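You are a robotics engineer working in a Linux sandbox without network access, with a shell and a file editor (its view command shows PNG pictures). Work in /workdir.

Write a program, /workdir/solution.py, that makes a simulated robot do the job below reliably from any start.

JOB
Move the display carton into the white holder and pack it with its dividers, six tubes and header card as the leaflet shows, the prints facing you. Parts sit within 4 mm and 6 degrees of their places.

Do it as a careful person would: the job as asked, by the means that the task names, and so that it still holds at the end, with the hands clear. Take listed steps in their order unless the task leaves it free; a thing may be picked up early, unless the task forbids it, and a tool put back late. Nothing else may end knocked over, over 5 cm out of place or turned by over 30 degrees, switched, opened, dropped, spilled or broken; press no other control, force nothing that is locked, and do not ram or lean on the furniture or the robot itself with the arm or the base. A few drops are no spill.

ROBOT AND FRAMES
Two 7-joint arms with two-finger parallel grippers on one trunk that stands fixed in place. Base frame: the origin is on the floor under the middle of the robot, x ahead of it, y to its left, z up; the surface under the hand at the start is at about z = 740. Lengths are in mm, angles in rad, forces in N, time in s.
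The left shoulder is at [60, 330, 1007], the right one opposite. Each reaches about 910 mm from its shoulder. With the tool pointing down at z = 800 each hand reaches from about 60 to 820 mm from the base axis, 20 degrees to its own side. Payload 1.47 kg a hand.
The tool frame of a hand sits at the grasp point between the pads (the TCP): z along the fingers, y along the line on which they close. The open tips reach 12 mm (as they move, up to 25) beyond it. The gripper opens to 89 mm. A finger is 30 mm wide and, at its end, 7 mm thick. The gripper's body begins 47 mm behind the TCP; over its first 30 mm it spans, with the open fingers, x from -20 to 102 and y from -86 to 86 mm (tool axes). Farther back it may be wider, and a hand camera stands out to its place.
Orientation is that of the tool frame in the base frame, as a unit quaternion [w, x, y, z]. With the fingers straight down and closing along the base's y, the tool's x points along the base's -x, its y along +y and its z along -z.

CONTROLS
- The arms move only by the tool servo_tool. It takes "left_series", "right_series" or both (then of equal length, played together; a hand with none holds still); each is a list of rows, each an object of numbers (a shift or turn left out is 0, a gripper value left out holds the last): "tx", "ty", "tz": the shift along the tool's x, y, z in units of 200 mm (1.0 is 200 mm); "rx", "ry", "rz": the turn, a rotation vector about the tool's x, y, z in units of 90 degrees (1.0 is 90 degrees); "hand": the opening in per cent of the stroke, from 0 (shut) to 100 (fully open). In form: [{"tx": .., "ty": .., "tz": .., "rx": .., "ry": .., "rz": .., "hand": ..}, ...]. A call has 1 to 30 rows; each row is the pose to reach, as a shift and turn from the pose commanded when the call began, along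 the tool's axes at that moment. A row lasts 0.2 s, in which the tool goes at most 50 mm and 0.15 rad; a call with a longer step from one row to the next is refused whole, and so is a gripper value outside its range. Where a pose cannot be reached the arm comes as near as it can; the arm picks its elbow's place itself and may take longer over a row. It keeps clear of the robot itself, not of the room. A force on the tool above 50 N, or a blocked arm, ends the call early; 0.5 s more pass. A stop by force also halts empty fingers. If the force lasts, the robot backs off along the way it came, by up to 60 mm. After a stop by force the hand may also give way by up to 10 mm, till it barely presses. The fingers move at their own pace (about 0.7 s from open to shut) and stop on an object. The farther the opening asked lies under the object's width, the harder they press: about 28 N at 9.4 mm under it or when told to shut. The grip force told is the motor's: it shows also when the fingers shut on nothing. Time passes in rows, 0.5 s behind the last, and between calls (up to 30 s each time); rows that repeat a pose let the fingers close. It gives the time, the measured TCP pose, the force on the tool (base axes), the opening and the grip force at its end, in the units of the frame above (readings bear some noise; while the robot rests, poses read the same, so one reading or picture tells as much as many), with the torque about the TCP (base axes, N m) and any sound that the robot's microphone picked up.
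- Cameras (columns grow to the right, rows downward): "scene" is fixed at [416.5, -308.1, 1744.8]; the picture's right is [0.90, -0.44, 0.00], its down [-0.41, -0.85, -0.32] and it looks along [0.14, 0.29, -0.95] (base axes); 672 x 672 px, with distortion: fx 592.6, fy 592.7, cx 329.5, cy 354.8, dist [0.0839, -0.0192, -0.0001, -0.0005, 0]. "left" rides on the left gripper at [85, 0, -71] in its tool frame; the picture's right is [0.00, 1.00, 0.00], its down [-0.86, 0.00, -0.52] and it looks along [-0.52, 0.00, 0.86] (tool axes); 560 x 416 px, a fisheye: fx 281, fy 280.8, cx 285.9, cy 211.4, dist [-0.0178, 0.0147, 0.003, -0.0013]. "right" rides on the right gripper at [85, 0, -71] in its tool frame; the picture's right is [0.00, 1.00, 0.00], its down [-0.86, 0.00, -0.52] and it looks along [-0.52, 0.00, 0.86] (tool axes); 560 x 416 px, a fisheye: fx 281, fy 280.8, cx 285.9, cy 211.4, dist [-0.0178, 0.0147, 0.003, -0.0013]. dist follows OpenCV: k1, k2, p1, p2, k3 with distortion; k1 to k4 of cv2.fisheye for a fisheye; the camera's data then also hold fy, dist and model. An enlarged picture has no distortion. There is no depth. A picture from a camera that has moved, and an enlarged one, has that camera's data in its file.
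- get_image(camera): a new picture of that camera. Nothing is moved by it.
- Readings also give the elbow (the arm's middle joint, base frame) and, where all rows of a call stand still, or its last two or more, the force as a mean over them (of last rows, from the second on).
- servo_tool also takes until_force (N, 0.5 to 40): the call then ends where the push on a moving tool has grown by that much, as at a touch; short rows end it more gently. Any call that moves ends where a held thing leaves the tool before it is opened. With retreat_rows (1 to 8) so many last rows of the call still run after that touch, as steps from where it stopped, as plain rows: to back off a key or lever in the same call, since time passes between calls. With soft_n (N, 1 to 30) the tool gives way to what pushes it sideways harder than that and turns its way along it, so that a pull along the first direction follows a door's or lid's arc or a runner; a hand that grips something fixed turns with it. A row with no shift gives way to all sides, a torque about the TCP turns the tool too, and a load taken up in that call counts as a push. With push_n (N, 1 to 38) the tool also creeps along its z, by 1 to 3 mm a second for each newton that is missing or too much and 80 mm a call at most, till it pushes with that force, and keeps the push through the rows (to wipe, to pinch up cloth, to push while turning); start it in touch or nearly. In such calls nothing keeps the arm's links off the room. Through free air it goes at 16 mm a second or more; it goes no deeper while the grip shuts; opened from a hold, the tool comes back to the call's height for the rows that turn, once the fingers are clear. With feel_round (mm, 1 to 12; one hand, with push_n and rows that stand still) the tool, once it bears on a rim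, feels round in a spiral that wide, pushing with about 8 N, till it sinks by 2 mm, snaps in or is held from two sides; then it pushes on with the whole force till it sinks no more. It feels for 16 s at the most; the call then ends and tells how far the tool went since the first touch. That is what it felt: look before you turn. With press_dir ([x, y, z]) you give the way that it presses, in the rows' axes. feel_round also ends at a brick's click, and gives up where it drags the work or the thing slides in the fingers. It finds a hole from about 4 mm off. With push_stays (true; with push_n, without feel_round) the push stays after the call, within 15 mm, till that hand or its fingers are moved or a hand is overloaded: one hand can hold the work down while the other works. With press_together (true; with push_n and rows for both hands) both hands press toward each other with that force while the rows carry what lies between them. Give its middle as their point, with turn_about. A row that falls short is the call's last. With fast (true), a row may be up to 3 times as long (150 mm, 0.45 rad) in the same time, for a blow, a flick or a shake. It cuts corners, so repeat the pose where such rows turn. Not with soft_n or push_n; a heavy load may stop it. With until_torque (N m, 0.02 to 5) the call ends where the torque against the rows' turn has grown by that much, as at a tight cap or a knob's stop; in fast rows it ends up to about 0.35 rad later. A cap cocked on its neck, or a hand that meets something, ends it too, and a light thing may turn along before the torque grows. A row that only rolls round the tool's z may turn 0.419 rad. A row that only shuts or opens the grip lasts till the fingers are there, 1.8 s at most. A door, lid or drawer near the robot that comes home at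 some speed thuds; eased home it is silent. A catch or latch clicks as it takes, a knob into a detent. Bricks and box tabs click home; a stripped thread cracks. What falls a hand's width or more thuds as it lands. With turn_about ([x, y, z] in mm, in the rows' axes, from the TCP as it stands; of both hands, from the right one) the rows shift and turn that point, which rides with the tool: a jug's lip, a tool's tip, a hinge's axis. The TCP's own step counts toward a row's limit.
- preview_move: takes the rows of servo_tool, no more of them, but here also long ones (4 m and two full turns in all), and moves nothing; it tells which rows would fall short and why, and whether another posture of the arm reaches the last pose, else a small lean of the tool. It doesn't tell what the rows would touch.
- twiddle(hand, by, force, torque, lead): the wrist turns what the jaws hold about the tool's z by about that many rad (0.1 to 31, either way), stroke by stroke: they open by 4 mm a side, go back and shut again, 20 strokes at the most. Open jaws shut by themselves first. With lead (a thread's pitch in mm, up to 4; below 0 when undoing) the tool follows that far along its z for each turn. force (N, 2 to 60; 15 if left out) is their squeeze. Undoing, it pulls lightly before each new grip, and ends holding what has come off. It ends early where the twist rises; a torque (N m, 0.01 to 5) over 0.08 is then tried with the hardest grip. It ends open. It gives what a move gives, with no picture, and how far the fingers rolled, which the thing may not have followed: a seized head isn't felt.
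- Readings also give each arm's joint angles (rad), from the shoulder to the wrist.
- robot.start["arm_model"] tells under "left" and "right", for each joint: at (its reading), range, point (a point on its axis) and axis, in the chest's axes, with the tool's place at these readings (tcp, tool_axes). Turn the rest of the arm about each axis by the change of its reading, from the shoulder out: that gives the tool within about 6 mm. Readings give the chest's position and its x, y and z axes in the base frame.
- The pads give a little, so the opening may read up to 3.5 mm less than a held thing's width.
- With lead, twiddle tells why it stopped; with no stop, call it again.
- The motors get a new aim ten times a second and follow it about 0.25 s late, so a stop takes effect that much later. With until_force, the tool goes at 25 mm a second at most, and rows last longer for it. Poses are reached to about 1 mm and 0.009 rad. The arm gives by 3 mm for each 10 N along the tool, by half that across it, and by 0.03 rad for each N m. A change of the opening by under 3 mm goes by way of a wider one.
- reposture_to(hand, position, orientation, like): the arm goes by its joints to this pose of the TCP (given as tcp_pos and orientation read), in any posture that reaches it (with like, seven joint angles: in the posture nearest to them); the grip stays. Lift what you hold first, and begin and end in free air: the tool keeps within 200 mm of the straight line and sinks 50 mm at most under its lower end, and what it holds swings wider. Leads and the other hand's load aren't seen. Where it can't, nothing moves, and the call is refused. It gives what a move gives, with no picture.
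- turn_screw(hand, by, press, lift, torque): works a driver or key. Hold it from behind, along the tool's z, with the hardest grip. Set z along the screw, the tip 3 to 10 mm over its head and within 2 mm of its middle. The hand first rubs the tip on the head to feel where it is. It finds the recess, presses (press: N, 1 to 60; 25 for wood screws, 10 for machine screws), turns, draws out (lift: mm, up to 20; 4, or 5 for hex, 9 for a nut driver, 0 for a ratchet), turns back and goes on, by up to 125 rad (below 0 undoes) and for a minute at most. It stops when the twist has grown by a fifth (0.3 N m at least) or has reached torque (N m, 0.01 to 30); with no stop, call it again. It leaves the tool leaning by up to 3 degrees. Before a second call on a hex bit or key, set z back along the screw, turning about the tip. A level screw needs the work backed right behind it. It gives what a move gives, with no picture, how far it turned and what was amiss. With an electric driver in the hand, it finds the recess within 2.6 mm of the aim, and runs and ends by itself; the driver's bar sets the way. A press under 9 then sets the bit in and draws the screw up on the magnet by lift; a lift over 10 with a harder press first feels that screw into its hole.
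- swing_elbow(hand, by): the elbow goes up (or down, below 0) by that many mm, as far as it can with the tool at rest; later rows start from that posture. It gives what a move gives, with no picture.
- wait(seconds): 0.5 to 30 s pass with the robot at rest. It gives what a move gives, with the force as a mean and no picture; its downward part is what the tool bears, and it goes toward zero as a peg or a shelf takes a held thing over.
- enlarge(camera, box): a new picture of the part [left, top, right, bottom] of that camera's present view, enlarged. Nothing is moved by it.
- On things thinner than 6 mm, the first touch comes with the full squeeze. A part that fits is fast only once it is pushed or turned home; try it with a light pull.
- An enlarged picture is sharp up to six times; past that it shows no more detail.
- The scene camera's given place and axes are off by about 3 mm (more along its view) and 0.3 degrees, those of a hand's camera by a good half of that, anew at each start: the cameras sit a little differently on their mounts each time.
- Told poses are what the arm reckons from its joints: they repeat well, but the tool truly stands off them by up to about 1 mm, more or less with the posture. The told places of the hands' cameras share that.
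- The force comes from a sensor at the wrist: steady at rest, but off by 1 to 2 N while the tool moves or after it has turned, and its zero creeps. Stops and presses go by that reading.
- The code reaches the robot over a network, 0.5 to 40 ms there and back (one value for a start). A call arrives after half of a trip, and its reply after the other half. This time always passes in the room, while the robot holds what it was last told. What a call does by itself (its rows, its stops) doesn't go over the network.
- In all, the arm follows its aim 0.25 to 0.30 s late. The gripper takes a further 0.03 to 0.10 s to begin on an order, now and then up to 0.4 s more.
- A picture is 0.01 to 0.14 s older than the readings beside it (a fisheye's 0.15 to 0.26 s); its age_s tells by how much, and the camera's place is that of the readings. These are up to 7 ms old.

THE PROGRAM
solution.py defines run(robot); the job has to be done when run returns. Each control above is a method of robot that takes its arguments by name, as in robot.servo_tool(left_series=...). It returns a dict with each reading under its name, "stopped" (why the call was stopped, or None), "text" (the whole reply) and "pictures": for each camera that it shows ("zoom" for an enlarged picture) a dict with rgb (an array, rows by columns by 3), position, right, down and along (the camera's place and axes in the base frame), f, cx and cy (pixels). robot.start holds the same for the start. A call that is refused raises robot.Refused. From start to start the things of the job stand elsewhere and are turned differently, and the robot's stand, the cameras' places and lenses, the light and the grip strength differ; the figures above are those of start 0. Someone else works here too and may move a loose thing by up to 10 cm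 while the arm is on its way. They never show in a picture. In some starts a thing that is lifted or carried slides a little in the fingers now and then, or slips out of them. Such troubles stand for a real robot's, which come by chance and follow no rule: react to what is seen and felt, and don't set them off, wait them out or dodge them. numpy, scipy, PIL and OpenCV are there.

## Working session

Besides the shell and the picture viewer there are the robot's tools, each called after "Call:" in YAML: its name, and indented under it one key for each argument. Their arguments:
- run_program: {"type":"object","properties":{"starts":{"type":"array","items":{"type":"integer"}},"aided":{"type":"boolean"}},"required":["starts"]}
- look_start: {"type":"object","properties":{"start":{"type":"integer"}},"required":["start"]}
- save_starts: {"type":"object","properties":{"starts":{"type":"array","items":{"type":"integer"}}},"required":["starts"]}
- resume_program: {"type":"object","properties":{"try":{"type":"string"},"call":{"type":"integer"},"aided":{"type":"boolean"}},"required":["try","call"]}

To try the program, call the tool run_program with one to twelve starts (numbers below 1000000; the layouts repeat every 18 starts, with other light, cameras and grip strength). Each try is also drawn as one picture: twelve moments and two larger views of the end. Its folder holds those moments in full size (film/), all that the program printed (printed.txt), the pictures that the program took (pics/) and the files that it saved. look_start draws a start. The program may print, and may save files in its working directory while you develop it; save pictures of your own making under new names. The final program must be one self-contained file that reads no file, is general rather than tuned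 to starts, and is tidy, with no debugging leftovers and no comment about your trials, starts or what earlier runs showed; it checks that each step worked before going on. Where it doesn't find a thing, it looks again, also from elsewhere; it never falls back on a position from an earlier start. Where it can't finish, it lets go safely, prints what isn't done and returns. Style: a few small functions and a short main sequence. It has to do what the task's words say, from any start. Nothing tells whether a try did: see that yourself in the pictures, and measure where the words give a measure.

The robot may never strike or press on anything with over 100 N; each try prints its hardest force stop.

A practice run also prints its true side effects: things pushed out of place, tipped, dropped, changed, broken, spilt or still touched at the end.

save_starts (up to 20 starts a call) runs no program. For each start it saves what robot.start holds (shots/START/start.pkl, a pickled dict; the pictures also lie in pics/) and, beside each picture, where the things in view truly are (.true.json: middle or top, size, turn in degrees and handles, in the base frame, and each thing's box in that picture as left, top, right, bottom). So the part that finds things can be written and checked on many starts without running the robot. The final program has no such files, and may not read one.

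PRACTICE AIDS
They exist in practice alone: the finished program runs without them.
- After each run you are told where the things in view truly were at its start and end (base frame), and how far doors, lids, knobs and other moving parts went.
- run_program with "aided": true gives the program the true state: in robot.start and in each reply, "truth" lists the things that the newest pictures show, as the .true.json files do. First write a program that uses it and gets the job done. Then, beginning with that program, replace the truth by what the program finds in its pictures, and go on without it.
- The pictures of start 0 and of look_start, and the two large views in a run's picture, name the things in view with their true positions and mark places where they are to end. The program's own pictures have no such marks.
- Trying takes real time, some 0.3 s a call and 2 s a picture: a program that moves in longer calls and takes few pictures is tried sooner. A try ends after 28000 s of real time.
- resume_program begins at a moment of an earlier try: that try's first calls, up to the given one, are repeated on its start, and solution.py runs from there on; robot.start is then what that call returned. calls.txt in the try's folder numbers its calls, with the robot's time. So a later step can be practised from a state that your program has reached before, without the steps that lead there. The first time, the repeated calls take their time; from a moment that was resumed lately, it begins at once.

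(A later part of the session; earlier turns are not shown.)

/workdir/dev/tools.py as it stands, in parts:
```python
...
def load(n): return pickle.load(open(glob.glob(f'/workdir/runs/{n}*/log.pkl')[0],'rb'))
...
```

```bash
cd /workdir; sed -n 1005,1664p solution.py
```

```text
            return placed.pose
    return None


# ---------------------------------------------------------------- the job

Seat = namedtuple("Seat", "name pose")
TUBES = ("cream tube", "green tube", "pink tube")
SEATS = [Seat("carton", pose((0, 0, 6))), Seat("long divider", pose((-2, 0, 3))),
         *[Seat("short divider", pose((-2, y, 3), rz=90)) for y in (24.5, -24.5)],
         *[Seat(name, pose((x, y, 3))) for x in (18.5, -22.5) for name, y in zip(TUBES, (49, 0, -49))],
         Seat("header card", pose((42.2, 0, 3)))]
MOVES, MISHAPS = 16, 8  # at most, for one seat
BACKDROP = ("parcel", "parcel", "leaflet")
FIXTURES = (*BACKDROP, "tray", "holder", "rack")
FLOORS = {"holder": 0, "carton": 0, "tray": 14}  # what things rest on, and how deep its sockets are
INVENTORY = (*FIXTURES, "carton", "header card", "long divider", "short divider", "short divider",
             *TUBES[::-1] * 2)
RACK_SLOTS = {"header card": [pose((52, 0, 6), ry=1), pose((0, 0, 6))],
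              "long divider": [pose((0, 0, 6))],
              "short divider": [pose((-52, y, 6)) for y in (46, -46)]}
UPRIGHT = [pose()]
LYING = [pose((0, 0, 16), ry=97.5) @ pose(rz=side) for side in (0, 180)]
FLAT = [pose((0, 0, 1.5), ry=side) for side in (90, -90)]
RESTS = {"carton": UPRIGHT, "long": FLAT, "short": FLAT, "header": FLAT, "tube": UPRIGHT + LYING}

# Camera stations: eye, focus, and whether the camera is behind the hand.
OVERHEAD = (530, 250, 1280), (560, 250, 740), False
PERCH = (320, 400, 1150), (560, 130, 740), True
ELSEWHERE = [((620, 480, 1120), (600, 200, 740), True), ((700, 170, 1130), (600, 110, 740), True)]

# A guess: starting poses, the ways in which they may be off, and how widely to search round them.
Guess = namedtuple("Guess", "starts play spread")
FREE, LEVEL = np.ones(6), np.array([1, 1, 0.01, 0.01, 0.01, 0.6])
RESTING = np.array([1, 1, 0.5, 0.5, 0.5, 1.2])
VIEW_PLAY = np.array([1.2, 1.2, 1.2, 0.15, 0.15, 0.15])


def upright(thing):
    return thing.pose[2, 2] > 0.96


def strewn(rests, xs, ys, turn, count):
    steps = RANDOM.uniform([xs[0], ys[0], BENCH_TOP, 0, 0, -turn],
                           [xs[1], ys[1], BENCH_TOP, 0, 0, turn], (count, 6))
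    return nudged(np.array(rests)[np.arange(count) % len(rests)], steps, np.zeros(3))


def tumbled(thing, count):
    """Poses of any turn near a thing's present one."""
    steps = np.c_[RANDOM.normal(size=(count, 3)) * 30 + (0, 0, 20),
                  np.degrees(Rotation.from_quat(RANDOM.normal(size=(count, 4))).as_rotvec())]
    return nudged(thing.pose, steps, thing.pivot)


def slipped(part, tool, count):
    """Poses that a part may take by sliding and pivoting between the pads of a tool."""
    shifts = RANDOM.normal(size=(count, 3)) * (8, 0, 8) @ tool[:3, :3].T
    shifts[:, 2] -= RANDOM.exponential(12, count)
    steps = np.c_[shifts, np.outer(RANDOM.normal(size=count) * 20, tool[:3, 1])]
    return nudged(part.pose, steps, (inv(part.pose) @ tool)[:3, 3])


def turned_over(place, part, axis):
    return place @ nudged(np.eye(4), 180 * np.eye(6)[3 + axis], part.pivot)


def edge_on(thing, views):
    """Whether the thing is a card that shows its face in none of the views."""
    return thing.name in RACK_SLOTS and all(abs(view.sight(thing) @ thing.pose[:3, 0]) < 0.3
                                            for view in views)


def twins(thing, views):
    """The poses in which a thing looks much as in its present one, if the views can tell them apart."""
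    if thing.name in FIXTURES + TUBES or edge_on(thing, views):
        axes = []
    elif thing.name.endswith("divider"):
        axes = [] if upright(thing) else [1]
    else:
        axes = [2] if upright(thing) and thing.name == "carton" else [0, 1, 2]
    return [turned_over(thing.pose, thing, axis) for axis in axes]


class Job:
    """What is known of the things on the bench, and the steps that move them."""

    def __init__(self, robot):
        readings = dict(robot.start)
        self.arms = [Arm(robot, side, readings) for side in ("left", "right")]
        self.things, self.packed, self.tried, self.in_hand = [], {}, Counter(), None
        self.perched = {arm: arm.bodies(arm.solve(arm.station(*PERCH)), 88) for arm in self.arms}

    @property
    def holder(self):
        return self.named("holder")[0]

    @property
    def rack(self):
        return self.named("rack")[0]

    def named(self, name):
        return [thing for thing in self.things if thing.name == name]

    def others(self, *these):
        return [thing for thing in self.things if thing not in these]

    def loose(self, *names):
        return [thing for thing in self.things if thing.name in names
                and thing not in self.packed.values()]

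    def at_holder(self, part):
        return norm((part.middle - self.holder.middle)[:2]) < 120

    def free_slots(self, card):
        cards = [other for other in self.loose(*RACK_SLOTS) if other is not card]
        slots = [self.rack.pose @ slot for slot in RACK_SLOTS[card.name]]
        return [slot for slot in slots if all(distance(slot, other.pose)[0] > 40 for other in cards)]

    def partner(self, arm):
        return self.arms[arm is self.arms[0]]

    def travel(self, arm, target, load=None):
        arm.travel(target, [BENCH] + self.others(load) + self.partner(arm).bodies(), load)

    # ------------------------------------------------------------ looking

    def look(self, focus=None, radius=0):
        self.arms[0].call("wait", seconds=0.5)
        robot_bodies = [body for arm in self.arms for body in arm.bodies()]
        views = [view for arm in self.arms if (view := arm.look(robot_bodies, focus, radius))]
        if not views:
            raise Mishap("no camera faces the work")
        return views

    def look_from(self, station):
        for arm in sorted(self.arms, key=lambda arm: arm.tool[2, 3]):
            self.travel(arm, arm.station(*station))
            arm.open_to(88)
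        return self.look()

    def calibrate_on_fingers(self, arm):
        arm.open_to(53)
        arm.call("wait", seconds=0.5)
        gripper = Body(gripper_shape(arm.gap), arm.tool)
        view = arm.look([gripper], carried(arm.tool, np.array([0, 0, 5]))[0], 55)
        fit_edges([gripper], [view], [], {arm.mount: np.array([2, 2, 2, 0.01, 0.01, 0.01])}, 4)

    def calibrate_on_fixtures(self, views):
        fixtures = self.named("holder") + self.named("rack")
        views = views + self.look(fixtures[0].middle, 200)
        free = {fixture: 3 * LEVEL for fixture in fixtures}
        free.update({arm.mount: np.repeat([0.05, 0.2], 3) for arm in self.arms})
        fit_edges(fixtures, views, self.others(*fixtures), free, 5)

    def fitted(self, thing, start, views, play):
        """Fits a thing by its edges from a starting pose, narrowly and then widely.
        Gives how well its edges and colours suit the views at best, and in which pose."""
        fits, others = [], self.others(thing)
        for reach, doubt in ((4, 0), (np.clip(thing.shape.radius / 5, 12, 20), 0.06)):
            thing.pose = start
            share = fit_edges([thing], views, others, {thing: 0.75 * reach * play}, reach)
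            fits.append((share + agreement([thing] + others, views)[thing][0] - doubt, thing.pose))
            if share > 0.85:
                break
        quality, thing.pose = max(fits, key=by_cost)
        return quality, thing.pose

    def settled(self, thing):
        """The nearest pose in which a thing rests squarely on what is under it."""
        floors = [BENCH] + [Body(body.shape, lifted(body.pose, -FLOORS[body.name]))
                            for body in self.others(thing) if body.name in FLOORS]
        depth = Solids(floors).cast(thing.middle + (0, 0, 10), np.array([[0, 0, -1.0]]))[0][0] - 10
        rest = max(RESTS[kind(thing)], key=lambda rest: rest[2, :3] @ thing.pose[2, :3])
        turn = thing.pose @ inv(rest)
        place = pose(rz=np.degrees(np.arctan2(turn[1, 0], turn[0, 0]))) @ rest
        return pose(thing.middle - np.r_[carried(place, thing.pivot)[0, :2], min(depth, 100)]) @ place

    def astray(self, thing):
        """Whether a pose lies in the bench, or among the things at its back, which can mimic a part."""
        back = max((parcel.middle[0] for parcel in self.named("parcel")), default=1000) - 92
        return thing.name not in BACKDROP and (
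            thing.middle[0] > back or Solids([thing]).packed[0][:, 2].min() < BENCH_TOP - 10)

    def locate(self, thing, views, guesses, decoys=(), least=1.0, enough=1.25):
        """Tries guesses till one suits the views well, and keeps the best. Tells whether it will do."""
        trials = []
        for rank, (starts, play, spread) in enumerate(guesses):
            doubt = 0.1 * rank
            if spread:
                news = search(thing, starts, spread * play, views, [*self.others(thing), *decoys],
                              by_edges=play is FREE and thing.name in RACK_SLOTS)
                starts, doubt = [thing.pose], doubt + max(0, 0.4 - news) * (thing.name not in FIXTURES)
            attempts = [(start, play) for start in starts]
            if play is RESTING:
                attempts = [(self.settled(thing), LEVEL), (thing.pose, FREE)]
            for start, play in attempts:
                quality, place = self.fitted(thing, start, views, play)
                unlikely = doubt + 0.07 * (play is FREE) + self.astray(thing)
                trials.append((quality - unlikely, place))
                for twin in twins(thing, views):
                    quality, place = self.fitted(thing, twin, views, play)
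                    trials.append((quality - unlikely - 0.08 * (kind(thing) == "header"), place))
            quality, thing.pose = max(trials, key=by_cost, default=(0, thing.pose))
            if quality > enough:
                break
        return quality > (0.7 if thing.name in FIXTURES else least)

    def confirm(self, thing, views, play, least=1.0):
        """Measures a thing that should be near its known pose."""
        return self.locate(thing, views, [Guess([thing.pose], play, 0), Guess([thing.pose], play, 10),
                                          Guess([thing.pose], FREE, 10)], least=least)

    def guesses(self, thing):
        """Where and how a thing may stand or lie, the likeliest first."""
        if thing.name in FIXTURES:
            xs = (820, 1050) if thing.name in BACKDROP else (400, 850)
            yield Guess(strewn(UPRIGHT, xs, (-750, 650), 20, 8000), LEVEL, 25)
            return
        if thing.name in RACK_SLOTS:
            yield Guess(self.free_slots(thing), LEVEL, 0)
        x, y = self.holder.pose[:2, 3]
        rests = RESTS[kind(thing)] + UPRIGHT
        yield Guess(strewn(rests, (x - 380, x + 260), (y - 620, y + 620), 180, 20000), RESTING, 20)
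        seats = [self.seat_poses(number)[0] for number, seat in enumerate(SEATS)
                 if self.packed and seat.name == thing.name]
        yield Guess([thing.pose, *seats, *tumbled(thing, 20000)], FREE, 18)
        if self.packed:
            thing.pose = pose(self.packed[0].middle - thing.pivot)
            yield Guess(tumbled(thing, 30000), FREE, 12)

    def take_stock(self, views, names=INVENTORY):
        """Looks in the views for all that is not known. Tells whether nothing is missing now."""
        for number, name in enumerate(names):
            decoys, enough = [], 1.25 if name in FIXTURES + TUBES else 1.45
            while len(self.named(name)) <= names[:number].count(name) and len(decoys) < 3:
                thing = Body(SHAPES[name], np.eye(4), name)
                found = self.locate(thing, views, self.guesses(thing), decoys, enough=enough)
                (self.things if found else decoys).append(thing)
        return all(len(self.named(name)) == names.count(name) for name in names)

    def forget_moved(self, views, least):
        """Forgets the loose things that the views do not show where they were."""
        seen = agreement(self.things, views)
        gone = [thing for thing in self.loose(*(seat.name for seat in SEATS))
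                if seen[thing][1] > 1000 and seen[thing][0] < least]
        self.things = self.others(*gone)
        return gone

    def find_all(self, views, names=INVENTORY):
        """Takes stock, with more views from elsewhere as long as something is missing."""
        for station in ELSEWHERE:
            if self.take_stock(views, names):
                return True
            views += self.look_from(station)
        return self.take_stock(views, names)

    def first_survey(self):
        views = self.look_from(OVERHEAD)
        for arm in self.arms:
            self.calibrate_on_fingers(arm)
        views += self.look_from(PERCH)
        self.find_all(views, FIXTURES)
        if not (self.named("holder") and self.named("rack")):
            raise Mishap("the holder or the rack is not to be seen")
        self.find_all(views)
        self.calibrate_on_fixtures(views)
        for thing in self.others(*self.named("holder"), *self.named("rack")):
            play = RESTING if thing.name in (*TUBES, "carton") else LEVEL
            self.locate(thing, views, [Guess([thing.pose], play, 20 * (thing.name in FIXTURES))])

    def views_round(self, fixtures):
        views = []
        for station in (OVERHEAD, PERCH):
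            views += self.look_from(station)
            for fixture in fixtures:
                views += self.views_at(fixture, fixture.middle)
        return views

    def survey(self, doubted=None):
        """Finds all anew that has moved, and the loose things of the doubted name."""
        views = self.views_round([self.holder] + [self.rack] * (doubted in RACK_SLOTS))
        self.forget_moved(views, 0.4)
        self.things = self.others(*self.loose(doubted))
        self.find_all(views)

    def views_at(self, fixture, focus, radius=140):
        """Enlarged views, each set right by a fixture and by the carton, if that is in it."""
        views, carton = self.look(focus, radius), self.packed.get(0)
        marks = [fixture, carton] if carton and fixture is self.holder else [fixture]
        for view in views:
            fit_edges(marks, [view], self.others(*marks), {view: VIEW_PLAY}, 6)
        if carton in marks:
            before = carton.pose
            fit_edges(marks, views, self.others(*marks),
                      {carton: LEVEL, **{view: VIEW_PLAY / 2 for view in views}})
            for inside in set(self.packed.values()) - {carton}:
                inside.pose = carton.pose @ inv(before) @ inside.pose
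        for arm, view in product(self.arms, views):
            if view.mount is arm.mount:
                arm.set_right(view.pose)
        return views

    def views_of(self, part):
        if self.at_holder(part):
            return self.views_at(self.holder, (part.middle + self.holder.middle) / 2)
        if norm((part.middle - self.rack.middle)[:2]) < 100:
            return self.views_at(self.rack, (part.middle + self.rack.middle) / 2, 130)
< truncated lines 309-353 >
            if room > 50:
                spots.append((0.01 * max(0, 130 - room) ** 2 + 0.05 * away, place))
        return [(cost, place @ pose(rz=turn)) for cost, place in sorted(spots, key=by_cost)[:3]
                for turn in range(0, 180, 45)]

    def steps(self, arm, part, grips, places=None, keep=()):
        """The ways, cheapest first, for an arm to take a part, or to leave it at one of (cost, pose)."""
        solids, steps = Solids([BENCH] + self.others(part) + self.perched[self.partner(arm)]), []
        movable = [tube for tube in self.loose(*TUBES) if tube not in keep]
        fixed = Solids([BENCH] + self.others(part, *movable))
        for (extra, place), grip in product([(0, part.pose)] if places is None else places, grips):
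            placed = Body(part.shape, place)
            rise = HOVER if self.at_holder(placed) else grip.rise
            tool = place @ (grip.taken if places is None else grip.held)
            if not has_room(grip, tool, fixed) or (places is None and jams(grip, tool, fixed)):
                continue
            ends = [backed(tool, rise)] * (places is None) + [lifted(tool, rise)]
            cost, blockers = rate(arm, grip, placed, tool, ends, solids, movable)
            if cost < np.inf:
                cost += extra + grip.cost / 2 + 12 * self.tried[arm, id(grip)]
                steps.append(Step(cost, arm, grip, place, rise, blockers))
        return sorted(steps, key=by_cost)

    def plans_by_one_hand(self, arm, part, places, keep, grips=None):
        return [Plan(take.cost + leave.cost, part, take, leave)
                for take in self.steps(arm, part, grips or SEATING[kind(part)], None, keep)
                for leave in self.steps(arm, part, [take.grip], places, keep)]

    def plans_by_two_hands(self, arm, part, places, keep):
        takes = self.steps(arm, part, LIFTING[kind(part)] + SEATING[kind(part)], None, keep)
        leaves = takes and self.steps(self.partner(arm), part, SEATING[kind(part)], places, keep)
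        return [Plan(take.cost + leave.cost + PASSING_COST, part, take, leave)
                for take, leave in product(takes[:60], leaves[:24])]

    def plan(self, parts, places, keep=()):
        """The cheapest way to bring one of the parts to one of (cost, pose)."""
        plans = []
        for source in (self.plans_by_one_hand, self.plans_by_two_hands):
            if all(plan.cost > PASSING_COST for plan in plans):
                plans += [plan for part, arm in product(parts, self.arms)
                          for plan in source(arm, part, places, keep)]
        for plan in sorted(plans, key=by_cost):
            if plan.take.arm is plan.leave.arm or meeting(
                    plan.take, plan.leave, plan.part, [BENCH] + self.others(plan.part)) is not None:
                return plan
        return None

    def plan_aside(self, part, keep=()):
        """A plan that puts a part on a free spot, or else the tube that is in the way of that."""
        plan = self.plan([part], self.free_spots(part), keep)
        if plan and plan.blockers:
            return self.plan_aside(plan.blockers[0], (*keep, part))
        return plan

    def plan_drag(self, card, places):
        """A plan that drags a fallen card to where it can be taken, and brought to one of the places."""
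        start, ends = card.pose, []
        for end in list(drag_ends(card, [BENCH] + self.others(card))):
            card.pose = end
            if onward := self.plan([card], places):
                ends.append((onward.cost, end))
        card.pose = start
        return min((plan for arm in self.arms for plan in self.plans_by_one_hand(
            arm, card, ends, (), DRAGGING[card.name])), key=by_cost, default=None)

    def crowd(self, number):
        """The things in and round a seat that keep it from being filled."""
        name = SEATS[number].name
        room = Solids([Body(SHAPES[name], self.seat_poses(number)[0])])
        things = [card for card in self.named("header card") if self.at_holder(card)]
        if name.endswith("divider"):
            things += [part for part in self.packed.values() if part.name in TUBES]
        return things + [part for part in self.loose(name, *TUBES) if room.gaps(Solids([part]))[0] < 20]

    def next_move(self, number):
        """The plan that fills a seat, with the seat's number; or else one that makes way for it."""
        name, near = SEATS[number].name, self.crowd(number)
        parts = [thing for thing in near if thing.name == name][:1] or self.loose(name)
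        in_way = [thing for thing in near if thing not in parts]
        if parts and not in_way:
            places = [(0, place) for place in self.seat_poses(number)]
            plan = self.plan(parts, places)
            if name in DRAGGING and not plan:
                plan, number = self.plan_drag(parts[0], places), None
            if plan and not plan.blockers:
                return plan, number
            in_way = plan.blockers if plan else []
        for thing in in_way:
            if aside := self.plan_aside(thing):
                return aside, None
        raise Mishap(f"no way to get at the {name}")

    # ------------------------------------------------------------ handling

    def perch(self, arm):
        self.travel(arm, arm.station(*PERCH))
        arm.open_to(88)

    def reach_for(self, step, part):
        step.arm.open_to(step.grip.opening)
        self.travel(step.arm, backed(part.pose @ step.grip.taken, step.rise))

    def approach(self, step, part):
        """Gets ready to take a part. Tells whether all still stands as it was planned for."""
        self.perch(self.partner(step.arm))
        self.reach_for(step, part)
        if not self.measure(part):
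            self.things.remove(part)
        if self.forget_moved(self.look(), 0.15) or part not in self.things:
            self.survey()
            return False
        return max(distance(step.place, part.pose, part.pivot)) < 7

    def grasp(self, step, part):
        arm, grip, tool = step.arm, step.grip, part.pose @ step.grip.taken
        arm.slide(backed(tool, step.rise - 10))
        arm.slide(backed(tool, -grip.extra), step=4, until_force=5)
        short = -(inv(tool) @ arm.tool)[2, 3]
        if short < 4:
            arm.open_to(max(0, grip.width - 12))
        if not (arm.holds and grip.width - 7 < arm.gap < max(grip.width + 7, grip.opening - 3)):
            arm.open_to(grip.opening)
            arm.slide(backed(tool, step.rise))
            raise Mishap(f"the fingers missed the {part.name}")
        self.in_hand = inv(backed(grip.held, short + grip.extra))

    def carry(self, arm, part, place):
        self.travel(arm, place @ inv(self.in_hand), part)
        part.pose = arm.tool @ self.in_hand

    def meet(self, take, leave, part, places):
        """Holds the part out to the other hand. Gives the step by which that is to leave it."""
        giving = take._replace(grip=take.grip._replace(held=inv(self.in_hand)))
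        for leave in [leave] + self.steps(leave.arm, part, SEATING[kind(part)], places)[:20]:
            place = meeting(giving, leave, part, [BENCH] + self.others(part))
            if place is not None and not leave.blockers:
                self.carry(take.arm, part, place)
                return leave
        raise Mishap(f"no way to pass the {part.name} on")

    def hand_over(self, plan, places):
        """Passes the held part to the other hand. Gives the step by which that is to leave it."""
        giver, part = plan.take.arm, plan.part
        self.measure_held(giver, part)
        for _ in range(3):
            leave, planned = self.meet(plan.take, plan.leave, part, places), part.pose
            self.reach_for(leave, part)
            if self.measure_held(giver, part) and max(distance(planned, part.pose, part.pivot)) < 12:
                self.grasp(leave, part)
                giver.open_to(plan.take.grip.opening)
                giver.slide(backed(giver.commanded, HOVER))
                part.pose = leave.arm.tool @ self.in_hand
                self.perch(giver)
                return leave
            self.perch(leave.arm)
        raise Mishap(f"the {part.name} is not steady in the hand")

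    def line_up(self, arm, part, aim):
        """Moves the held part to its aim in the air, measuring how it really lies in the hand."""
        for _ in range(4):
            if self.measure_held(arm, part):
                off = max(distance(part.pose, aim()))
                if off > 12:
                    self.carry(arm, part, aim())
                    continue
                arm.slide(aim() @ inv(self.in_hand), step=8)
                if off < 5:
                    return
        raise Mishap(f"the {part.name} is not steady in the hand")

    def set_in(self, step, part, aim):
        """Carries the held part to its aim, and lets go of it once it is down or well in its slot."""
        arm, hover = step.arm, step.rise
        self.carry(arm, part, lifted(aim(), hover))
        slack = 20 if part.name in TUBES or (self.packed and self.at_holder(part)) else 5
        for aside in (0, 1, -1):
            self.line_up(arm, part, lambda: lifted(aim() @ pose((aside, aside, 0)), hover))
            above = arm.commanded
            arm.slide(lifted(above, -hover - 1), step=2.5, until_force=5 if part.name in TUBES else 8)
            down = arm.holds and (arm.tool @ self.in_hand - aim())[2, 3] < slack
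            if down:
                arm.open_to(step.grip.opening)
            arm.slide(above, step=8)
            part.pose = aim() if down else arm.tool @ self.in_hand
            if down:
                self.in_hand = None
                return
        raise Mishap(f"the {part.name} does not go in")

    def put_away(self, step, part, origin):
        """Leaves a part that is still held on a free spot, or else where it was."""
        part.pose = step.arm.tool @ self.in_hand
        grip = step.grip._replace(held=inv(self.in_hand))
        self.perch(self.partner(step.arm))
        for leave in self.steps(step.arm, part, [grip], self.free_spots(part) + [(100, origin)])[:1]:
            self.set_in(leave, part, lambda: leave.place)

    def transfer(self, plan, number):
        """Takes a part and leaves it as planned, in the seat of that number if there is one."""
        step, part, origin = plan.take, plan.part, plan.part.pose

        def places():
            return [(0, place) for place in ([plan.leave.place] if number is None
                                             else self.seat_poses(number))]

        def aim():
            return min((place for _, place in places()), key=lambda place: norm(place - step.place))

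        self.grasp(step, part)
        try:
            step.arm.slide(lifted(step.arm.commanded, step.rise), step=8)
            part.pose = step.arm.tool @ self.in_hand
            step = plan.leave if plan.leave.arm is step.arm else self.hand_over(plan, places())
            self.set_in(step, part, aim)
        except Mishap:
            if step.arm.holds:
                self.put_away(step, part, origin)
            raise

    def drag(self, plan):
        """Presses the shut fingertips on a fallen card and slides it as planned."""
        arm, card = plan.take.arm, plan.part
        tool, shift = card.pose @ plan.take.grip.taken, plan.leave.place @ inv(plan.take.place)
        arm.slide(backed(tool, HOVER - 10))
        arm.slide(backed(tool, -10), step=4, until_force=3)
        arm.slide(shift @ arm.commanded, step=3, push_n=5)
        arm.slide(lifted(arm.tool, HOVER), step=8)
        card.pose = shift @ card.pose

    def accept(self, part, number):
        """Counts a measured part as packed if it sits well in the seat of that number."""
        if number is not None and part in self.things and self.misfit(part, number) < 0.8:
            self.packed[number] = part
        return number in self.packed

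    def move(self, plan, number):
        part = plan.part
        self.packed = {seat: other for seat, other in self.packed.items() if other is not part}
        self.tried.update((step.arm, id(step.grip)) for step in (plan.take, plan.leave))
        ready = self.approach(plan.take, part)
        if ready and not self.accept(part, number):
            if plan.take.grip.opening:
                self.transfer(plan, number)
            else:
                self.drag(plan)
            if not self.measure(part):
                raise Mishap(f"the {part.name} is not where it was put")
            self.accept(part, number)

    def let_go(self):
        """Sets down whatever is held and lifts the hands off the work."""
        self.in_hand = None
        for arm in self.arms:
            with suppress(Mishap):
                if arm.holds and not self.partner(arm).holds:
                    arm.slide(lifted(arm.tool, BENCH_TOP - arm.tool[2, 3]), step=5, until_force=4)
            with suppress(Mishap):
                if arm.squeezes:
                    arm.open_to(arm.gap + 16)
            with suppress(Mishap):
                if arm.tool[2, 3] < 950:
                    arm.slide(backed(arm.tool, HOVER), step=8)

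    def fill(self, number):
        """Fills one seat, starting afresh after each mishap. Tells whether it is filled."""
        self.tried.clear()
        name, failed = SEATS[number].name, [False]
        while number not in self.packed and len(failed) <= MOVES and sum(failed) < MISHAPS:
            try:
                if failed[-1] or not self.loose(name):
                    self.survey(name)
                self.move(*self.next_move(number))
                failed.append(False)
            except Mishap as mishap:
                print(f"{name}: {mishap}")
                self.let_go()
                failed.append(True)
        return number in self.packed

    def inspect(self):
        """Looks the display over. Tells whether all sits well; what does not counts as loose again."""
        views = self.views_round([self.holder])
        for number, part in sorted(self.packed.items())[2:]:
            if not self.confirm(part, views, LEVEL, least=0.8) or self.misfit(part, number) > 0.9:
                del self.packed[number]
        return len(self.packed) == len(SEATS)

    def withdraw(self):
        self.let_go()
        with suppress(Mishap):
            for arm in sorted(self.arms, key=lambda arm: arm.tool[2, 3]):
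                self.perch(arm)


def run(robot):
    job = Job(robot)
    try:
        job.first_survey()
        for _ in range(3):
            if not all(job.fill(number) for number in range(len(SEATS))) or job.inspect():
                break
    except Mishap as mishap:
        print(mishap)
    job.withdraw()
    undone = [seat.name for number, seat in enumerate(SEATS)
              if number not in job.packed or job.misfit(job.packed[number], number) > 1]
    print("Not done: " + ", ".join(undone) if undone else "The display is packed.")
```

```bash
cd /workdir; sed -n 1,25p solution.py; sed -n 196,306p solution.py; sed -n 838,1005p solution.py
```

```text
"""Packs the counter display: carton into the holder, then dividers, tubes and header card.

Every thing is a union of coloured convex solids. The two hand cameras find the things by
colour and measure them by their edges; the same solids serve to plan clear grips and ways.
Lengths are in mm, angles in degrees, joint angles in rad.
"""
from collections import Counter, namedtuple
from contextlib import suppress
from functools import cached_property, lru_cache
from itertools import accumulate, product

import cv2
import numpy as np
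from numpy.linalg import inv, norm
from scipy.spatial import ConvexHull
from scipy.spatial.transform import Rotation

BENCH_TOP = 740.0
LENS = np.array([85.0, 0, -71])
ANY, GREY, WHITE, BLACK, BROWN, CREAM, PINK, RED, MINT, GREEN, PLAIN, PAPER = range(12)
RANDOM = np.random.default_rng(0)


# ---------------------------------------------------------------- geometry

# ---------------------------------------------------------------- the things
# Own frames: origin at the middle of the underside, x through the printed face, y along it.

def tube_shape(body, label, cap):
    def ring(z, thick, wide, pointed, angles, coat=0.0):
        return [(xs * (thick * np.cos(a) ** pointed + coat), ys * wide * np.sin(a), z)
                for a, xs, ys in product(angles, (1, -1), (1, -1))]
    profile = [(16.6, 15.3, 15.2, 1), (39.2, 12, 18.2, 1.33), (72, 7.1, 21.9, 1.5),
               (101.6, 2.7, 22.1, 1.5), (118, 1.2, 22.9, 1.5)]
    skin = [ring(*level, np.radians([0, 14, 28, 42, 55, 72, 89])) for level in profile]
    prints = [ring(*level, np.linspace(0, angle, 5), 0.3)
              for level, angle in zip(profile[1:], (0.855, 0.79, 0.88))]
    return Shape((cap, [prism(circle(15), 2, 0, 16.6)]),
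                 *[(colour, [np.array(low + high) for low, high in zip(rings, rings[1:])])
                   for colour, rings in ((body, skin), (label, prints))])


def card(outline):
    return prism(outline, 0, -1.5, 1.5)


def holder_shape():
    def block(face):
        return [(face, 6), (face + 10, 6), (face + 10, 22.4), (face + 5, 22.4), (face, 14.9)]
    blocks = [b for half in both(prism(block(48.7), 1, 45, 71)) for b in both(half, 0)]
    return Shape((WHITE, [box((-80, 76), (-112, 112), (5.9, 6))]),
                 (BLACK, blocks + both(prism(block(82.3), 0, -28, 28))))


def rack_shape():
    bars = [box((x + 1.8 * side, x + 6.7 * side), (-79.6, 79.6), (6, top))
            for x, top in ((-52, 19.2), (0, 19.2), (52, 31.4)) for side in (1, -1)]
    return Shape((GREY, [box((-77.5, 77.5), (-99.6, 99.6), (5.9, 6))]), (BLACK, bars))


def carton_shape():
    ends = [prism([(x, 0), (x, 56), (-2 + 6 * side, 56), (-2 + 2 * side, 49), (-2 + 2 * side, 0)],
                  1, 72, 78) for x, side in ((-47.3, -1), (47.3, 1))]
    ends.append(box((-47.3, 47.3), (78, 81), (0, 56)))
    walls = [box((-47.3, 47.3), (-81, 81), (0, 3)), box((-47.3, -41.5), (-72, 72), (0, 40)),
             box((44.3, 47.3), (-72, 72), (0, 66)),
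             prism([(37.5, 0), (37.5, 56), (38.5, 56), (41.4, 51), (41.4, 0)], 1, -72, 72)]
    return Shape((BROWN, walls + [half for end in ends for half in both(end)]))


def header_shape():
    dots = [(colour, [prism(circle(14.1) + (y, 91.5), 0, -1.2, -1)])
            for colour, y in ((BROWN, 42.1), (GREEN, 0), (RED, -42.1))]
    return Shape((BROWN, [box((-0.8, 1), (-70, 70), (0, 170))]),
                 (CREAM, [box((-1, -0.8), (-70, 70), (0, 119))]), *dots)


SHAPES = {
    "leaflet": Shape((PAPER, [prism([(-97, 0), (-94, 0), (72, 265), (69, 265)], 1, -210, 210)])),
    "parcel": Shape((BROWN, [box((-85, 85), (-160, 160), (0, 70))])),
    "holder": holder_shape(),
    "tray": Shape((BLACK, [box((-79, 79), (-114, 114), (0, 6)),
                           box((-65.5, 65.5), (-98, 98), (6, 20))])),
    "rack": rack_shape(),
    "carton": carton_shape(),
    "long divider": Shape((BROWN, [
        card([(-75, 0), (75, 0), (77, 4), (77, 23.5), (-77, 23.5), (-77, 4)]),
        card([(-22.5, 23.5), (22.5, 23.5), (22.5, 42), (19.5, 48), (-19.5, 48), (-22.5, 42)]),
        *both(card([(26.5, 23.5), (77, 23.5), (77, 48), (29.5, 48), (26.5, 42)]))])),
    "short divider": Shape((BROWN, [
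        card([(-38.5, 24.5), (38.5, 24.5), (38.5, 48), (-38.5, 48)]),
        *both(card([(1.9, 0), (36.5, 0), (38.5, 4), (38.5, 24.5), (1.9, 24.5)]))])),
    "header card": header_shape(),
    "cream tube": tube_shape(CREAM, BROWN, BROWN),
    "green tube": tube_shape(MINT, GREEN, PLAIN),
    "pink tube": tube_shape(PINK, RED, PLAIN),
}
BENCH = Body(Shape((GREY, [box((200, 1200), (-900, 900), (-30, 0))])),
             pose((0, 0, BENCH_TOP)), "bench")


def fingertip(gap):
    """How far the fingertips reach beyond the TCP."""
    return np.sqrt(55 ** 2 - (gap / 2 - 10) ** 2) - 31.5


@lru_cache(None)
def gripper_shape(gap):
    y, z = gap / 2, fingertip(gap)
    finger = [box((-14, 14), (y, y + 2), (z - 36.5, z - 0.5)),
              box((-15, 15), (y + 2, y + 7.6), (z - 38, z)),
              box((-12, 12), (y + 6, y + 11.9), (z - 44, z - 14.7))]
    links = prism([(y + 3, z - 44), (y + 14, z - 36), (y + 24, z - 42), (52 + 0.45 * gap, z - 66),
                   (52 + 0.4 * gap, z - 84), (15, -50)], 0, -12, 12)
    palm = np.vstack([box((-26, 26), (-53, 53), [-47]), box((-39, 39), (-53, 53), [-190])])
    return Shape((BLACK, [half for part in finger for half in both(part)]),
                 (ANY, [*both(links), palm, box((-58, -26), (-18, 18), (-122, -85)),
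                        box((26, 110), (-14, 14), (-112, -75))]))


# ---------------------------------------------------------------- seeing

# Mean and spread of log brightness, log red/green and log blue/green, against the bench's.
TONES = [
    (GREY, (-0.05, 0, 0), (0.14, 0.018, 0.02)),
    (WHITE, (0.36, 0.015, -0.025), (0.1, 0.02, 0.025)),
    (BLACK, (-1.6, 0.01, 0), (0.4, 0.05, 0.05)),
    (BROWN, (-0.55, 0.31, -0.44), (0.4, 0.09, 0.12)),
    (BROWN, (-1.9, 0.4, -0.33), (0.25, 0.11, 0.14)),
    (CREAM, (0.17, 0.07, -0.16), (0.2, 0.035, 0.045)),
    (PINK, (0.05, 0.26, -0.02), (0.22, 0.08, 0.035)),
    (RED, (-0.63, 0.7, 0.01), (0.3, 0.2, 0.07)),
    (MINT, (0.04, -0.13, -0.17), (0.22, 0.045, 0.045)),
    (GREEN, (-0.76, -0.4, -0.27), (0.3, 0.17, 0.08)),
]
TO_TONE = np.float32([[1 / 3, 1 / 3, 1 / 3], [1, -1, 0], [0, -1, 1]])
ACROSS_WIDTH = [pose(ry=side) for side in (90, -90)]
ACROSS_HEIGHT = [pose(rx=90, rz=side) for side in (90, -90)]
ALL_ROUND = [pose(ry=90, rz=turn) for turn in range(0, 360, 10)]
MEETINGS = [pose((400, y, BENCH_TOP + height), rz=turn)
            for height in (130, 220) for turn in (0, 25, -25) for y in (0, 130, -130)]


class Plan(namedtuple("Plan", "cost part take leave")):
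    """Where the two steps are those of different arms, the part is passed from hand to hand."""

    @property
    def blockers(self):
        return self.take.blockers + self.leave.blockers


def by_cost(entry):
    return entry[0]


def signed(*values):
    return sorted({sign * value for value in values for sign in (1, -1)})


def seating_grips(points, width, depth, openings, leans, rolls=(0,), rise=HOVER):
    """Grips from above on a part's faces, with the fingertips `depth` beyond one of the points.
    A roll only serves the taking: once it is free, the part settles flat between the pads."""
    grips = []
    for point, opening, lean, roll, flip in product(points, openings, leans, rolls, (0, 180)):
        above = pose(point, rx=180, rz=90 + flip)
        back = backed(pose(ry=lean), fingertip(width) - depth)
        cost = 0.02 * lean ** 2 + 0.3 * roll ** 2 + 0.2 * (abs(point[1]) - abs(points[0][1]))
        grips.append(Grip(cost, above @ pose(rx=roll) @ back, above @ back, width, opening, rise, 0))
    return grips


def lifting_grips(points, ways, width, depth, opening, cost=0):
    """Grips that only serve to lift a part that lies; the fingers feel for what it lies on."""
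    grips = []
    for point, way, lean, flip in product(points, ways, signed(0, 15, 30, 45), (0, 180)):
        corner = backed(pose(point) @ way, 15 * abs(np.sin(np.radians(lean))) - depth)
        tool = backed(corner @ pose(ry=lean) @ pose(rz=flip), fingertip(width))
        grips.append(Grip(cost + 0.03 * lean ** 2, tool, backed(tool, -10), width, opening, HOVER, 10))
    return grips


def pinching_grips(ys, zs, width):
    """Grips on a fallen card's faces, all round its rim; ys and zs mark a frame just inside that."""
    grips = []
    for y, z, heading, roll, flip in product(ys, zs, range(0, 360, 30), signed(0, 20, 40, 55), (0, 180)):
        ahead = pose((0, y, z), rx=heading)
        _, *outside = carried(ahead, np.array([0, 0, -15]))[0]
        if not (ys[0] - 6 < outside[0] < ys[-1] + 6 and zs[0] - 6 < outside[1] < zs[-1] + 6):
            taken, held = (backed(ahead @ pose(rx=angle, rz=90 + flip), fingertip(width) - 5)
                           for angle in (roll, 0))
            grips.append(Grip(20 + 0.05 * roll ** 2, taken, held, width, 12 + abs(roll) // 4, HOVER, 0))
    return grips


def dragging_grips(point):
    """The shut fingertips just off a point on either face of a card."""
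    grips = []
    for way, turn, lean, roll in product(ACROSS_WIDTH, range(0, 360, 90), *[signed(0, 20, 40)] * 2):
        tips = backed(pose(point) @ way, 3.5 + np.sin(np.radians(np.abs([lean, roll]))) @ (15, 8))
        tool = backed(tips @ pose(rz=turn) @ pose(rx=roll, ry=lean), fingertip(0))
        grips.append(Grip(0.03 * (lean ** 2 + roll ** 2), tool, tool, 0, 0, HOVER, 0))
    return grips


SEATING = {
    "carton": seating_grips([(42.4, y, 46) for y in (0, 30, -30)], 10, 8, [36], signed(0, 12, 24, 36)),
    "long": seating_grips([(0, 0, 41)], 3, 7, [11], signed(0, 10, 20, 30), signed(0, 3, 6, 9)),
    "short": seating_grips([(0, y, 42.5) for y in (21, -21)], 3, 5.5, [14], signed(0, 8, 16, 24)),
    "header": seating_grips([(0, y, 161) for y in (0, 40, -40)], 2, 8, [20], signed(0, 15, 30, 45),
                            signed(0, 4, 8, 12, 16), rise=36),
    "tube": seating_grips([(0, 0, 104)], 10, 14, [36, 28], signed(0, 10, 20, 30, 40)),
}
LIFTING = {
    "carton": lifting_grips([(47.3, y, 33) for y in signed(30, 55)], ACROSS_HEIGHT[1:], 66, 12, 86)
    + lifting_grips([(-47.3, y, 20) for y in signed(0, 45)], ACROSS_HEIGHT[:1], 40, 12, 60)
    + lifting_grips([(-15, 81, 28)], [pose(rx=90)], 56, 12, 76)
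    + lifting_grips([(-15, -81, 28)], [pose(rx=-90)], 56, 12, 76),
    "long": lifting_grips([(0, y, 24) for y in signed(35, 55, 75)], ACROSS_HEIGHT, 48, -3, 58)
    + pinching_grips(signed(0, 38, 55, 71), (6, 24, 42), 3),
    "short": lifting_grips([(0, 0, z) for z in (8, 24, 40)], ACROSS_WIDTH, 77, -3, 87, cost=20)
    + lifting_grips([(0, y, 24) for y in signed(15, 32)], ACROSS_HEIGHT, 48, -3, 58)
    + pinching_grips(signed(16, 32), (6, 24, 42), 3),
    "header": pinching_grips(signed(0, 32, 64), (6, 45, 85, 125, 164), 2),
    "tube": lifting_grips([(0, 0, 10)], ALL_ROUND, 31, 1, 46)
    + lifting_grips([(0, 0, 40), (0, 0, 64)], ACROSS_WIDTH, 38, 0, 60, cost=30),
}
DRAGGING = {name: dragging_grips(SHAPES[name].middle)
            for name in ("long divider", "short divider", "header card")}


def kind(part):
    return "tube" if part.name.endswith("tube") else part.name.split()[0]


def has_room(grip, tool, solids):
    """A quick first test: the hand points down, and its fingers meet nothing."""
    return tool[2, 2] < -0.35 and solids.gaps(
        Solids([Body(gripper_shape(grip.opening), tool)])).min() > 1.2


def jams(grip, tool, solids):
    """Whether fingers that feel their way down may sink past the part and shut on something fixed."""
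    def room(gap):
        deepest = backed(tool, fingertip(gap) - fingertip(grip.opening) - grip.extra)
        return solids.gaps(Solids([Body(gripper_shape(gap), deepest)])).min()
    return grip.extra and room(grip.width) < 1 and room(grip.opening) > -2


def rate(arm, grip, part, tool, ends, solids, movable=()):
    """What it costs to go straight between the tool pose at a part and each of `ends`,
    and the movable things in the way of that."""
    joints = arm.solve(tool)
    postures = [None if joints is None else arm.solve(end, joints) for end in ends]
    if any(posture is None for posture in postures):
        return np.inf, []
    bodies = arm.bodies(joints, grip.opening, tool)
    sweeps = [[Body(body.shape, pose(share * (end - tool)[:3, 3]) @ body.pose)
               for body in bodies for share in (0, 0.5, 1)] for end in ends]
    gaps = solids.gaps(Solids(sum(sweeps, [Body(gripper_shape(grip.width), tool)])))
    own = Solids([part]).gaps(Solids(sweeps[0]))[0]
    if min(own, *(gap for body, gap in zip(solids.bodies, gaps) if body not in movable)) < 1.2:
        return np.inf, []
    blockers = [body for body, gap in zip(solids.bodies, gaps) if gap < 5 and body in movable]
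    crowding = np.sum(np.maximum(0, 14 - np.maximum(0, np.r_[gaps, own])) ** 2)
    strain = (120 * max(0, 1.1 - postures[-1][3]) ** 2 + 2 * abs(joints[6])
              + 0.06 * max(0, -arm.sign * tool[1, 3]))
    return 0.3 * crowding + strain + 200 * len(blockers), blockers


def drag_ends(part, obstacles):
    """The poses to which a lying part can be slid without running into anything."""
    solids, corners = Solids(obstacles), Solids([part]).packed[0]
    allowed = np.minimum(solids.gaps(Solids([part])), 0) - 2
    for x, y in np.vstack([circle(45, 8), circle(70, 8)]):
        swept = Shape((ANY, [np.vstack([corners, corners + (x, y, 0)])]))
        if (solids.gaps(Solids([Body(swept, np.eye(4))])) > allowed).all():
            yield pose((x, y, 0)) @ part.pose


def meeting(giving, taking, part, obstacles):
    """A pose in the air at which one step's hand can pass the part to the other's, or None."""
    first, second = giving.grip.held, taking.grip.taken
    grippers = [Solids([Body(gripper_shape(step.grip.opening), tool)])
                for step, tool in ((giving, first), (taking, second))]
    if grippers[0].gaps(grippers[1])[0] < 6 or first[:3, 2] @ second[:3, 2] < -0.75:
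        return None
    down, across = unit(first[:3, 2] + second[:3, 2]), unit(first[:3, 2] - second[:3, 2])
    across *= giving.arm.sign
    between = frame((first + second)[:3, 3] / 2, [np.cross(across, down), -across, -down])
    solids = Solids(obstacles)
    for spot in MEETINGS:
        placed = Body(part.shape, spot @ inv(between))
        hands = [(giving, placed.pose @ first), (taking, placed.pose @ second)]
        postures = [step.arm.solve(tool) for step, tool in hands]
        if any(posture is None for posture in postures):
            continue
        bodies = [step.arm.bodies(posture, step.grip.opening, tool)
                  for (step, tool), posture in zip(hands, postures)]
        if Solids(bodies[0]).gaps(Solids(bodies[1])).min() < 6:
            return None
        if solids.gaps(Solids(sum(bodies, [placed]))).min() > 40 and all(
                rate(step.arm, step.grip, placed, tool, [backed(tool, HOVER)], Solids(other))[0] < np.inf
                for (step, tool), other in zip(hands, bodies[::-1])):
            return placed.pose
```

```bash
cd /workdir; sed -n 1312,1362p solution.py; grep -n "BENCH\b" solution.py; ls shots | head -40; ls shots/0; python3 - <<'E'
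import json,glob
import os
for s in sorted(os.listdir('/workdir/shots'),key=lambda s:int(s)):
    f=glob.glob(f'/workdir/shots/{s}/**/*scene*.true.json',recursive=True)
    if not f: continue
    j=json.load(open(f[0]))
    if s=='0': print(json.dumps(j)[:3000])
    break
E
```

```text
            return self.views_at(self.rack, (part.middle + self.rack.middle) / 2, 130)
        return self.look(part.middle, part.shape.radius + 30)

    def measure(self, part):
        """Measures a part at rest in new, enlarged views. Tells whether it is near its known pose."""
        square = distance(part.pose, self.settled(part), part.pivot)[1] < 3
        return self.confirm(part, self.views_of(part), LEVEL if square else FREE)

    def measure_held(self, arm, part):
        """Measures how a part really lies in a hand. Tells whether it is seen.
        A second view along much the same line would only falsify the depth."""
        part.pose = arm.tool @ self.in_hand
        views = sorted(self.views_of(part), key=lambda view: view.mount is not arm.mount)
        if not arm.holds:
            raise Mishap(f"the {part.name} slipped out")
        part.pose = arm.tool @ self.in_hand
        views[1:] = [view for view in views[1:] if view.sight(part) @ views[0].sight(part) < 0.88]
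        guesses = [Guess([part.pose], FREE, 0), Guess(slipped(part, arm.tool, 5000), FREE, 4)]
        seen = self.locate(part, views, guesses[:1] if edge_on(part, views) else guesses)
        self.in_hand = inv(arm.tool) @ part.pose if seen else self.in_hand
        part.pose = arm.tool @ self.in_hand
        return seen

    # ------------------------------------------------------------ planning

    def seat_poses(self, number):
        """The poses in which a part sits right in that seat."""
        seat, anchor = SEATS[number], self.packed[0] if number else self.holder
        turns = (0,) if seat.name in ("carton", "header card") else (0, 180)
        return [anchor.pose @ seat.pose @ pose(rz=turn) for turn in turns]

    def misfit(self, part, number):
        """How far a part is off that seat, as a share of the 4 mm and 6 degrees allowed."""
        return min(max(np.divide(distance(part.pose, place, part.pivot), (4, 6)))
                   for place in self.seat_poses(number))

    def free_spots(self, part):
        """(cost, pose) for a part that is to wait: in the rack, or on the bench before the holder."""
        if part.name in RACK_SLOTS:
            slots = [slot @ pose(rz=turn) for slot in self.free_slots(part) for turn in (0, 180)]
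            return [(0, slot) for slot in slots] + [(150, turned_over(slot, part, 0)) for slot in slots]
        solids, spots = Solids(self.others(part)), []
        for x, y in product(range(-280, -130, 35), range(-400, 401, 40)):
            place = pose(carried(self.holder.pose, np.array([x, y, 0]))[0])
            room = solids.gaps(Solids([Body(part.shape, place)])).min()
            away = distance(place, self.holder.pose)[0]
            if room > 50:
                spots.append((0.01 * max(0, 130 - room) ** 2 + 0.05 * away, place))
        return [(cost, place @ pose(rz=turn)) for cost, place in sorted(spots, key=by_cost)[:3]
                for turn in range(0, 180, 45)]

268:BENCH = Body(Shape((GREY, [box((200, 1200), (-900, 900), (-30, 0))])),
1128:        arm.travel(target, [BENCH] + self.others(load) + self.partner(arm).bodies(), load)
1175:        floors = [BENCH] + [Body(body.shape, lifted(body.pose, -FLOORS[body.name]))
1365:        solids, steps = Solids([BENCH] + self.others(part) + self.perched[self.partner(arm)]), []
1367:        fixed = Solids([BENCH] + self.others(part, *movable))
1401:                    plan.take, plan.leave, plan.part, [BENCH] + self.others(plan.part)) is not None:
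1415:        for end in list(drag_ends(card, [BENCH] + self.others(card))):
1492:            place = meeting(giving, leave, part, [BENCH] + self.others(part))
0
1
10
100
101
102
103
104
105
106
107
108
109
11
110
111
112
113
114
115
116
117
118
119
12
120
121
122
123
124
125
126
127
128
129
13
130
131
132
133
pics
start.pkl
{"time_s": 0.0, "things": [{"name": "display carton", "centre": [458.0, 72.0, 773.0], "size": [162.0, 95.0, 66.0], "yaw": -53.0, "tilt": 0, "foot_top_z": [740.0, 806.0], "box": [203, 293, 308, 389]}, {"name": "long divider", "centre": [700.0, 120.0, 770.0], "size": [154.0, 3.0, 48.0], "yaw": -90.0, "tilt": 0, "foot_top_z": [746.0, 794.0], "box": [344, 224, 386, 303]}, {"name": "short divider", "centre": [648.0, 166.0, 770.0], "size": [77.0, 3.0, 48.0], "yaw": -90.0, "tilt": 0, "foot_top_z": [746.0, 794.0], "box": [318, 232, 338, 276]}, {"name": "short divider", "centre": [648.0, 74.0, 770.0], "size": [77.0, 3.0, 48.0], "yaw": -90.0, "tilt": 0, "foot_top_z": [746.0, 794.0], "box": [340, 273, 362, 318]}, {"name": "display tube", "centre": [544.0, -122.0, 805.0], "size": [44.0, 30.0, 118.0], "yaw": 43.0, "tilt": 0, "foot_top_z": [746.0, 864.0], "box": [339, 389, 357, 428]}, {"name": "display tube", "centre": [472.0, -298.0, 799.0], "size": [44.0, 30.0, 118.0], "yaw": 12.0, "tilt": 0, "foot_top_z": [740.0, 858.0], "box": [347, 524, 372, 547]}, {"name": "display tube", "centre": [704.0, -107.0, 799.0], "size": [44.0, 30.0, 118.0], "yaw": 40.0, "tilt": 0, "foot_top_z": [740.0, 858.0], "box": [416, 340, 441, 382]}, {"name": "display tube", "centre": [741.0, -241.0, 799.0], "size": [44.0, 30.0, 118.0], "yaw": -49.0, "tilt": 0, "foot_top_z": [740.0, 858.0], "box": [474, 412, 516, 442]}, {"name": "display tube", "centre": [444.0, -76.0, 799.0], "size": [44.0, 30.0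, 118.0], "yaw": 179.0, "tilt": 0, "foot_top_z": [740.0, 858.0], "box": [264, 399, 291, 431]}, {"name": "display tube", "centre": [561.0, -318.0, 767.0], "size": [44.0, 30.0, 118.0], "yaw": 1.0, "tilt": 78, "foot_top_z": [737.0, 796.0], "box": [388, 485, 446, 566]}, {"name": "header card", "centre": [753.0, 120.0, 831.0], "size": [140.0, 2.0, 170.0], "yaw": -90.0, "tilt": 1, "foot_top_z": [746.0, 916.0], "box": [372, 173, 423, 285]}]}
```

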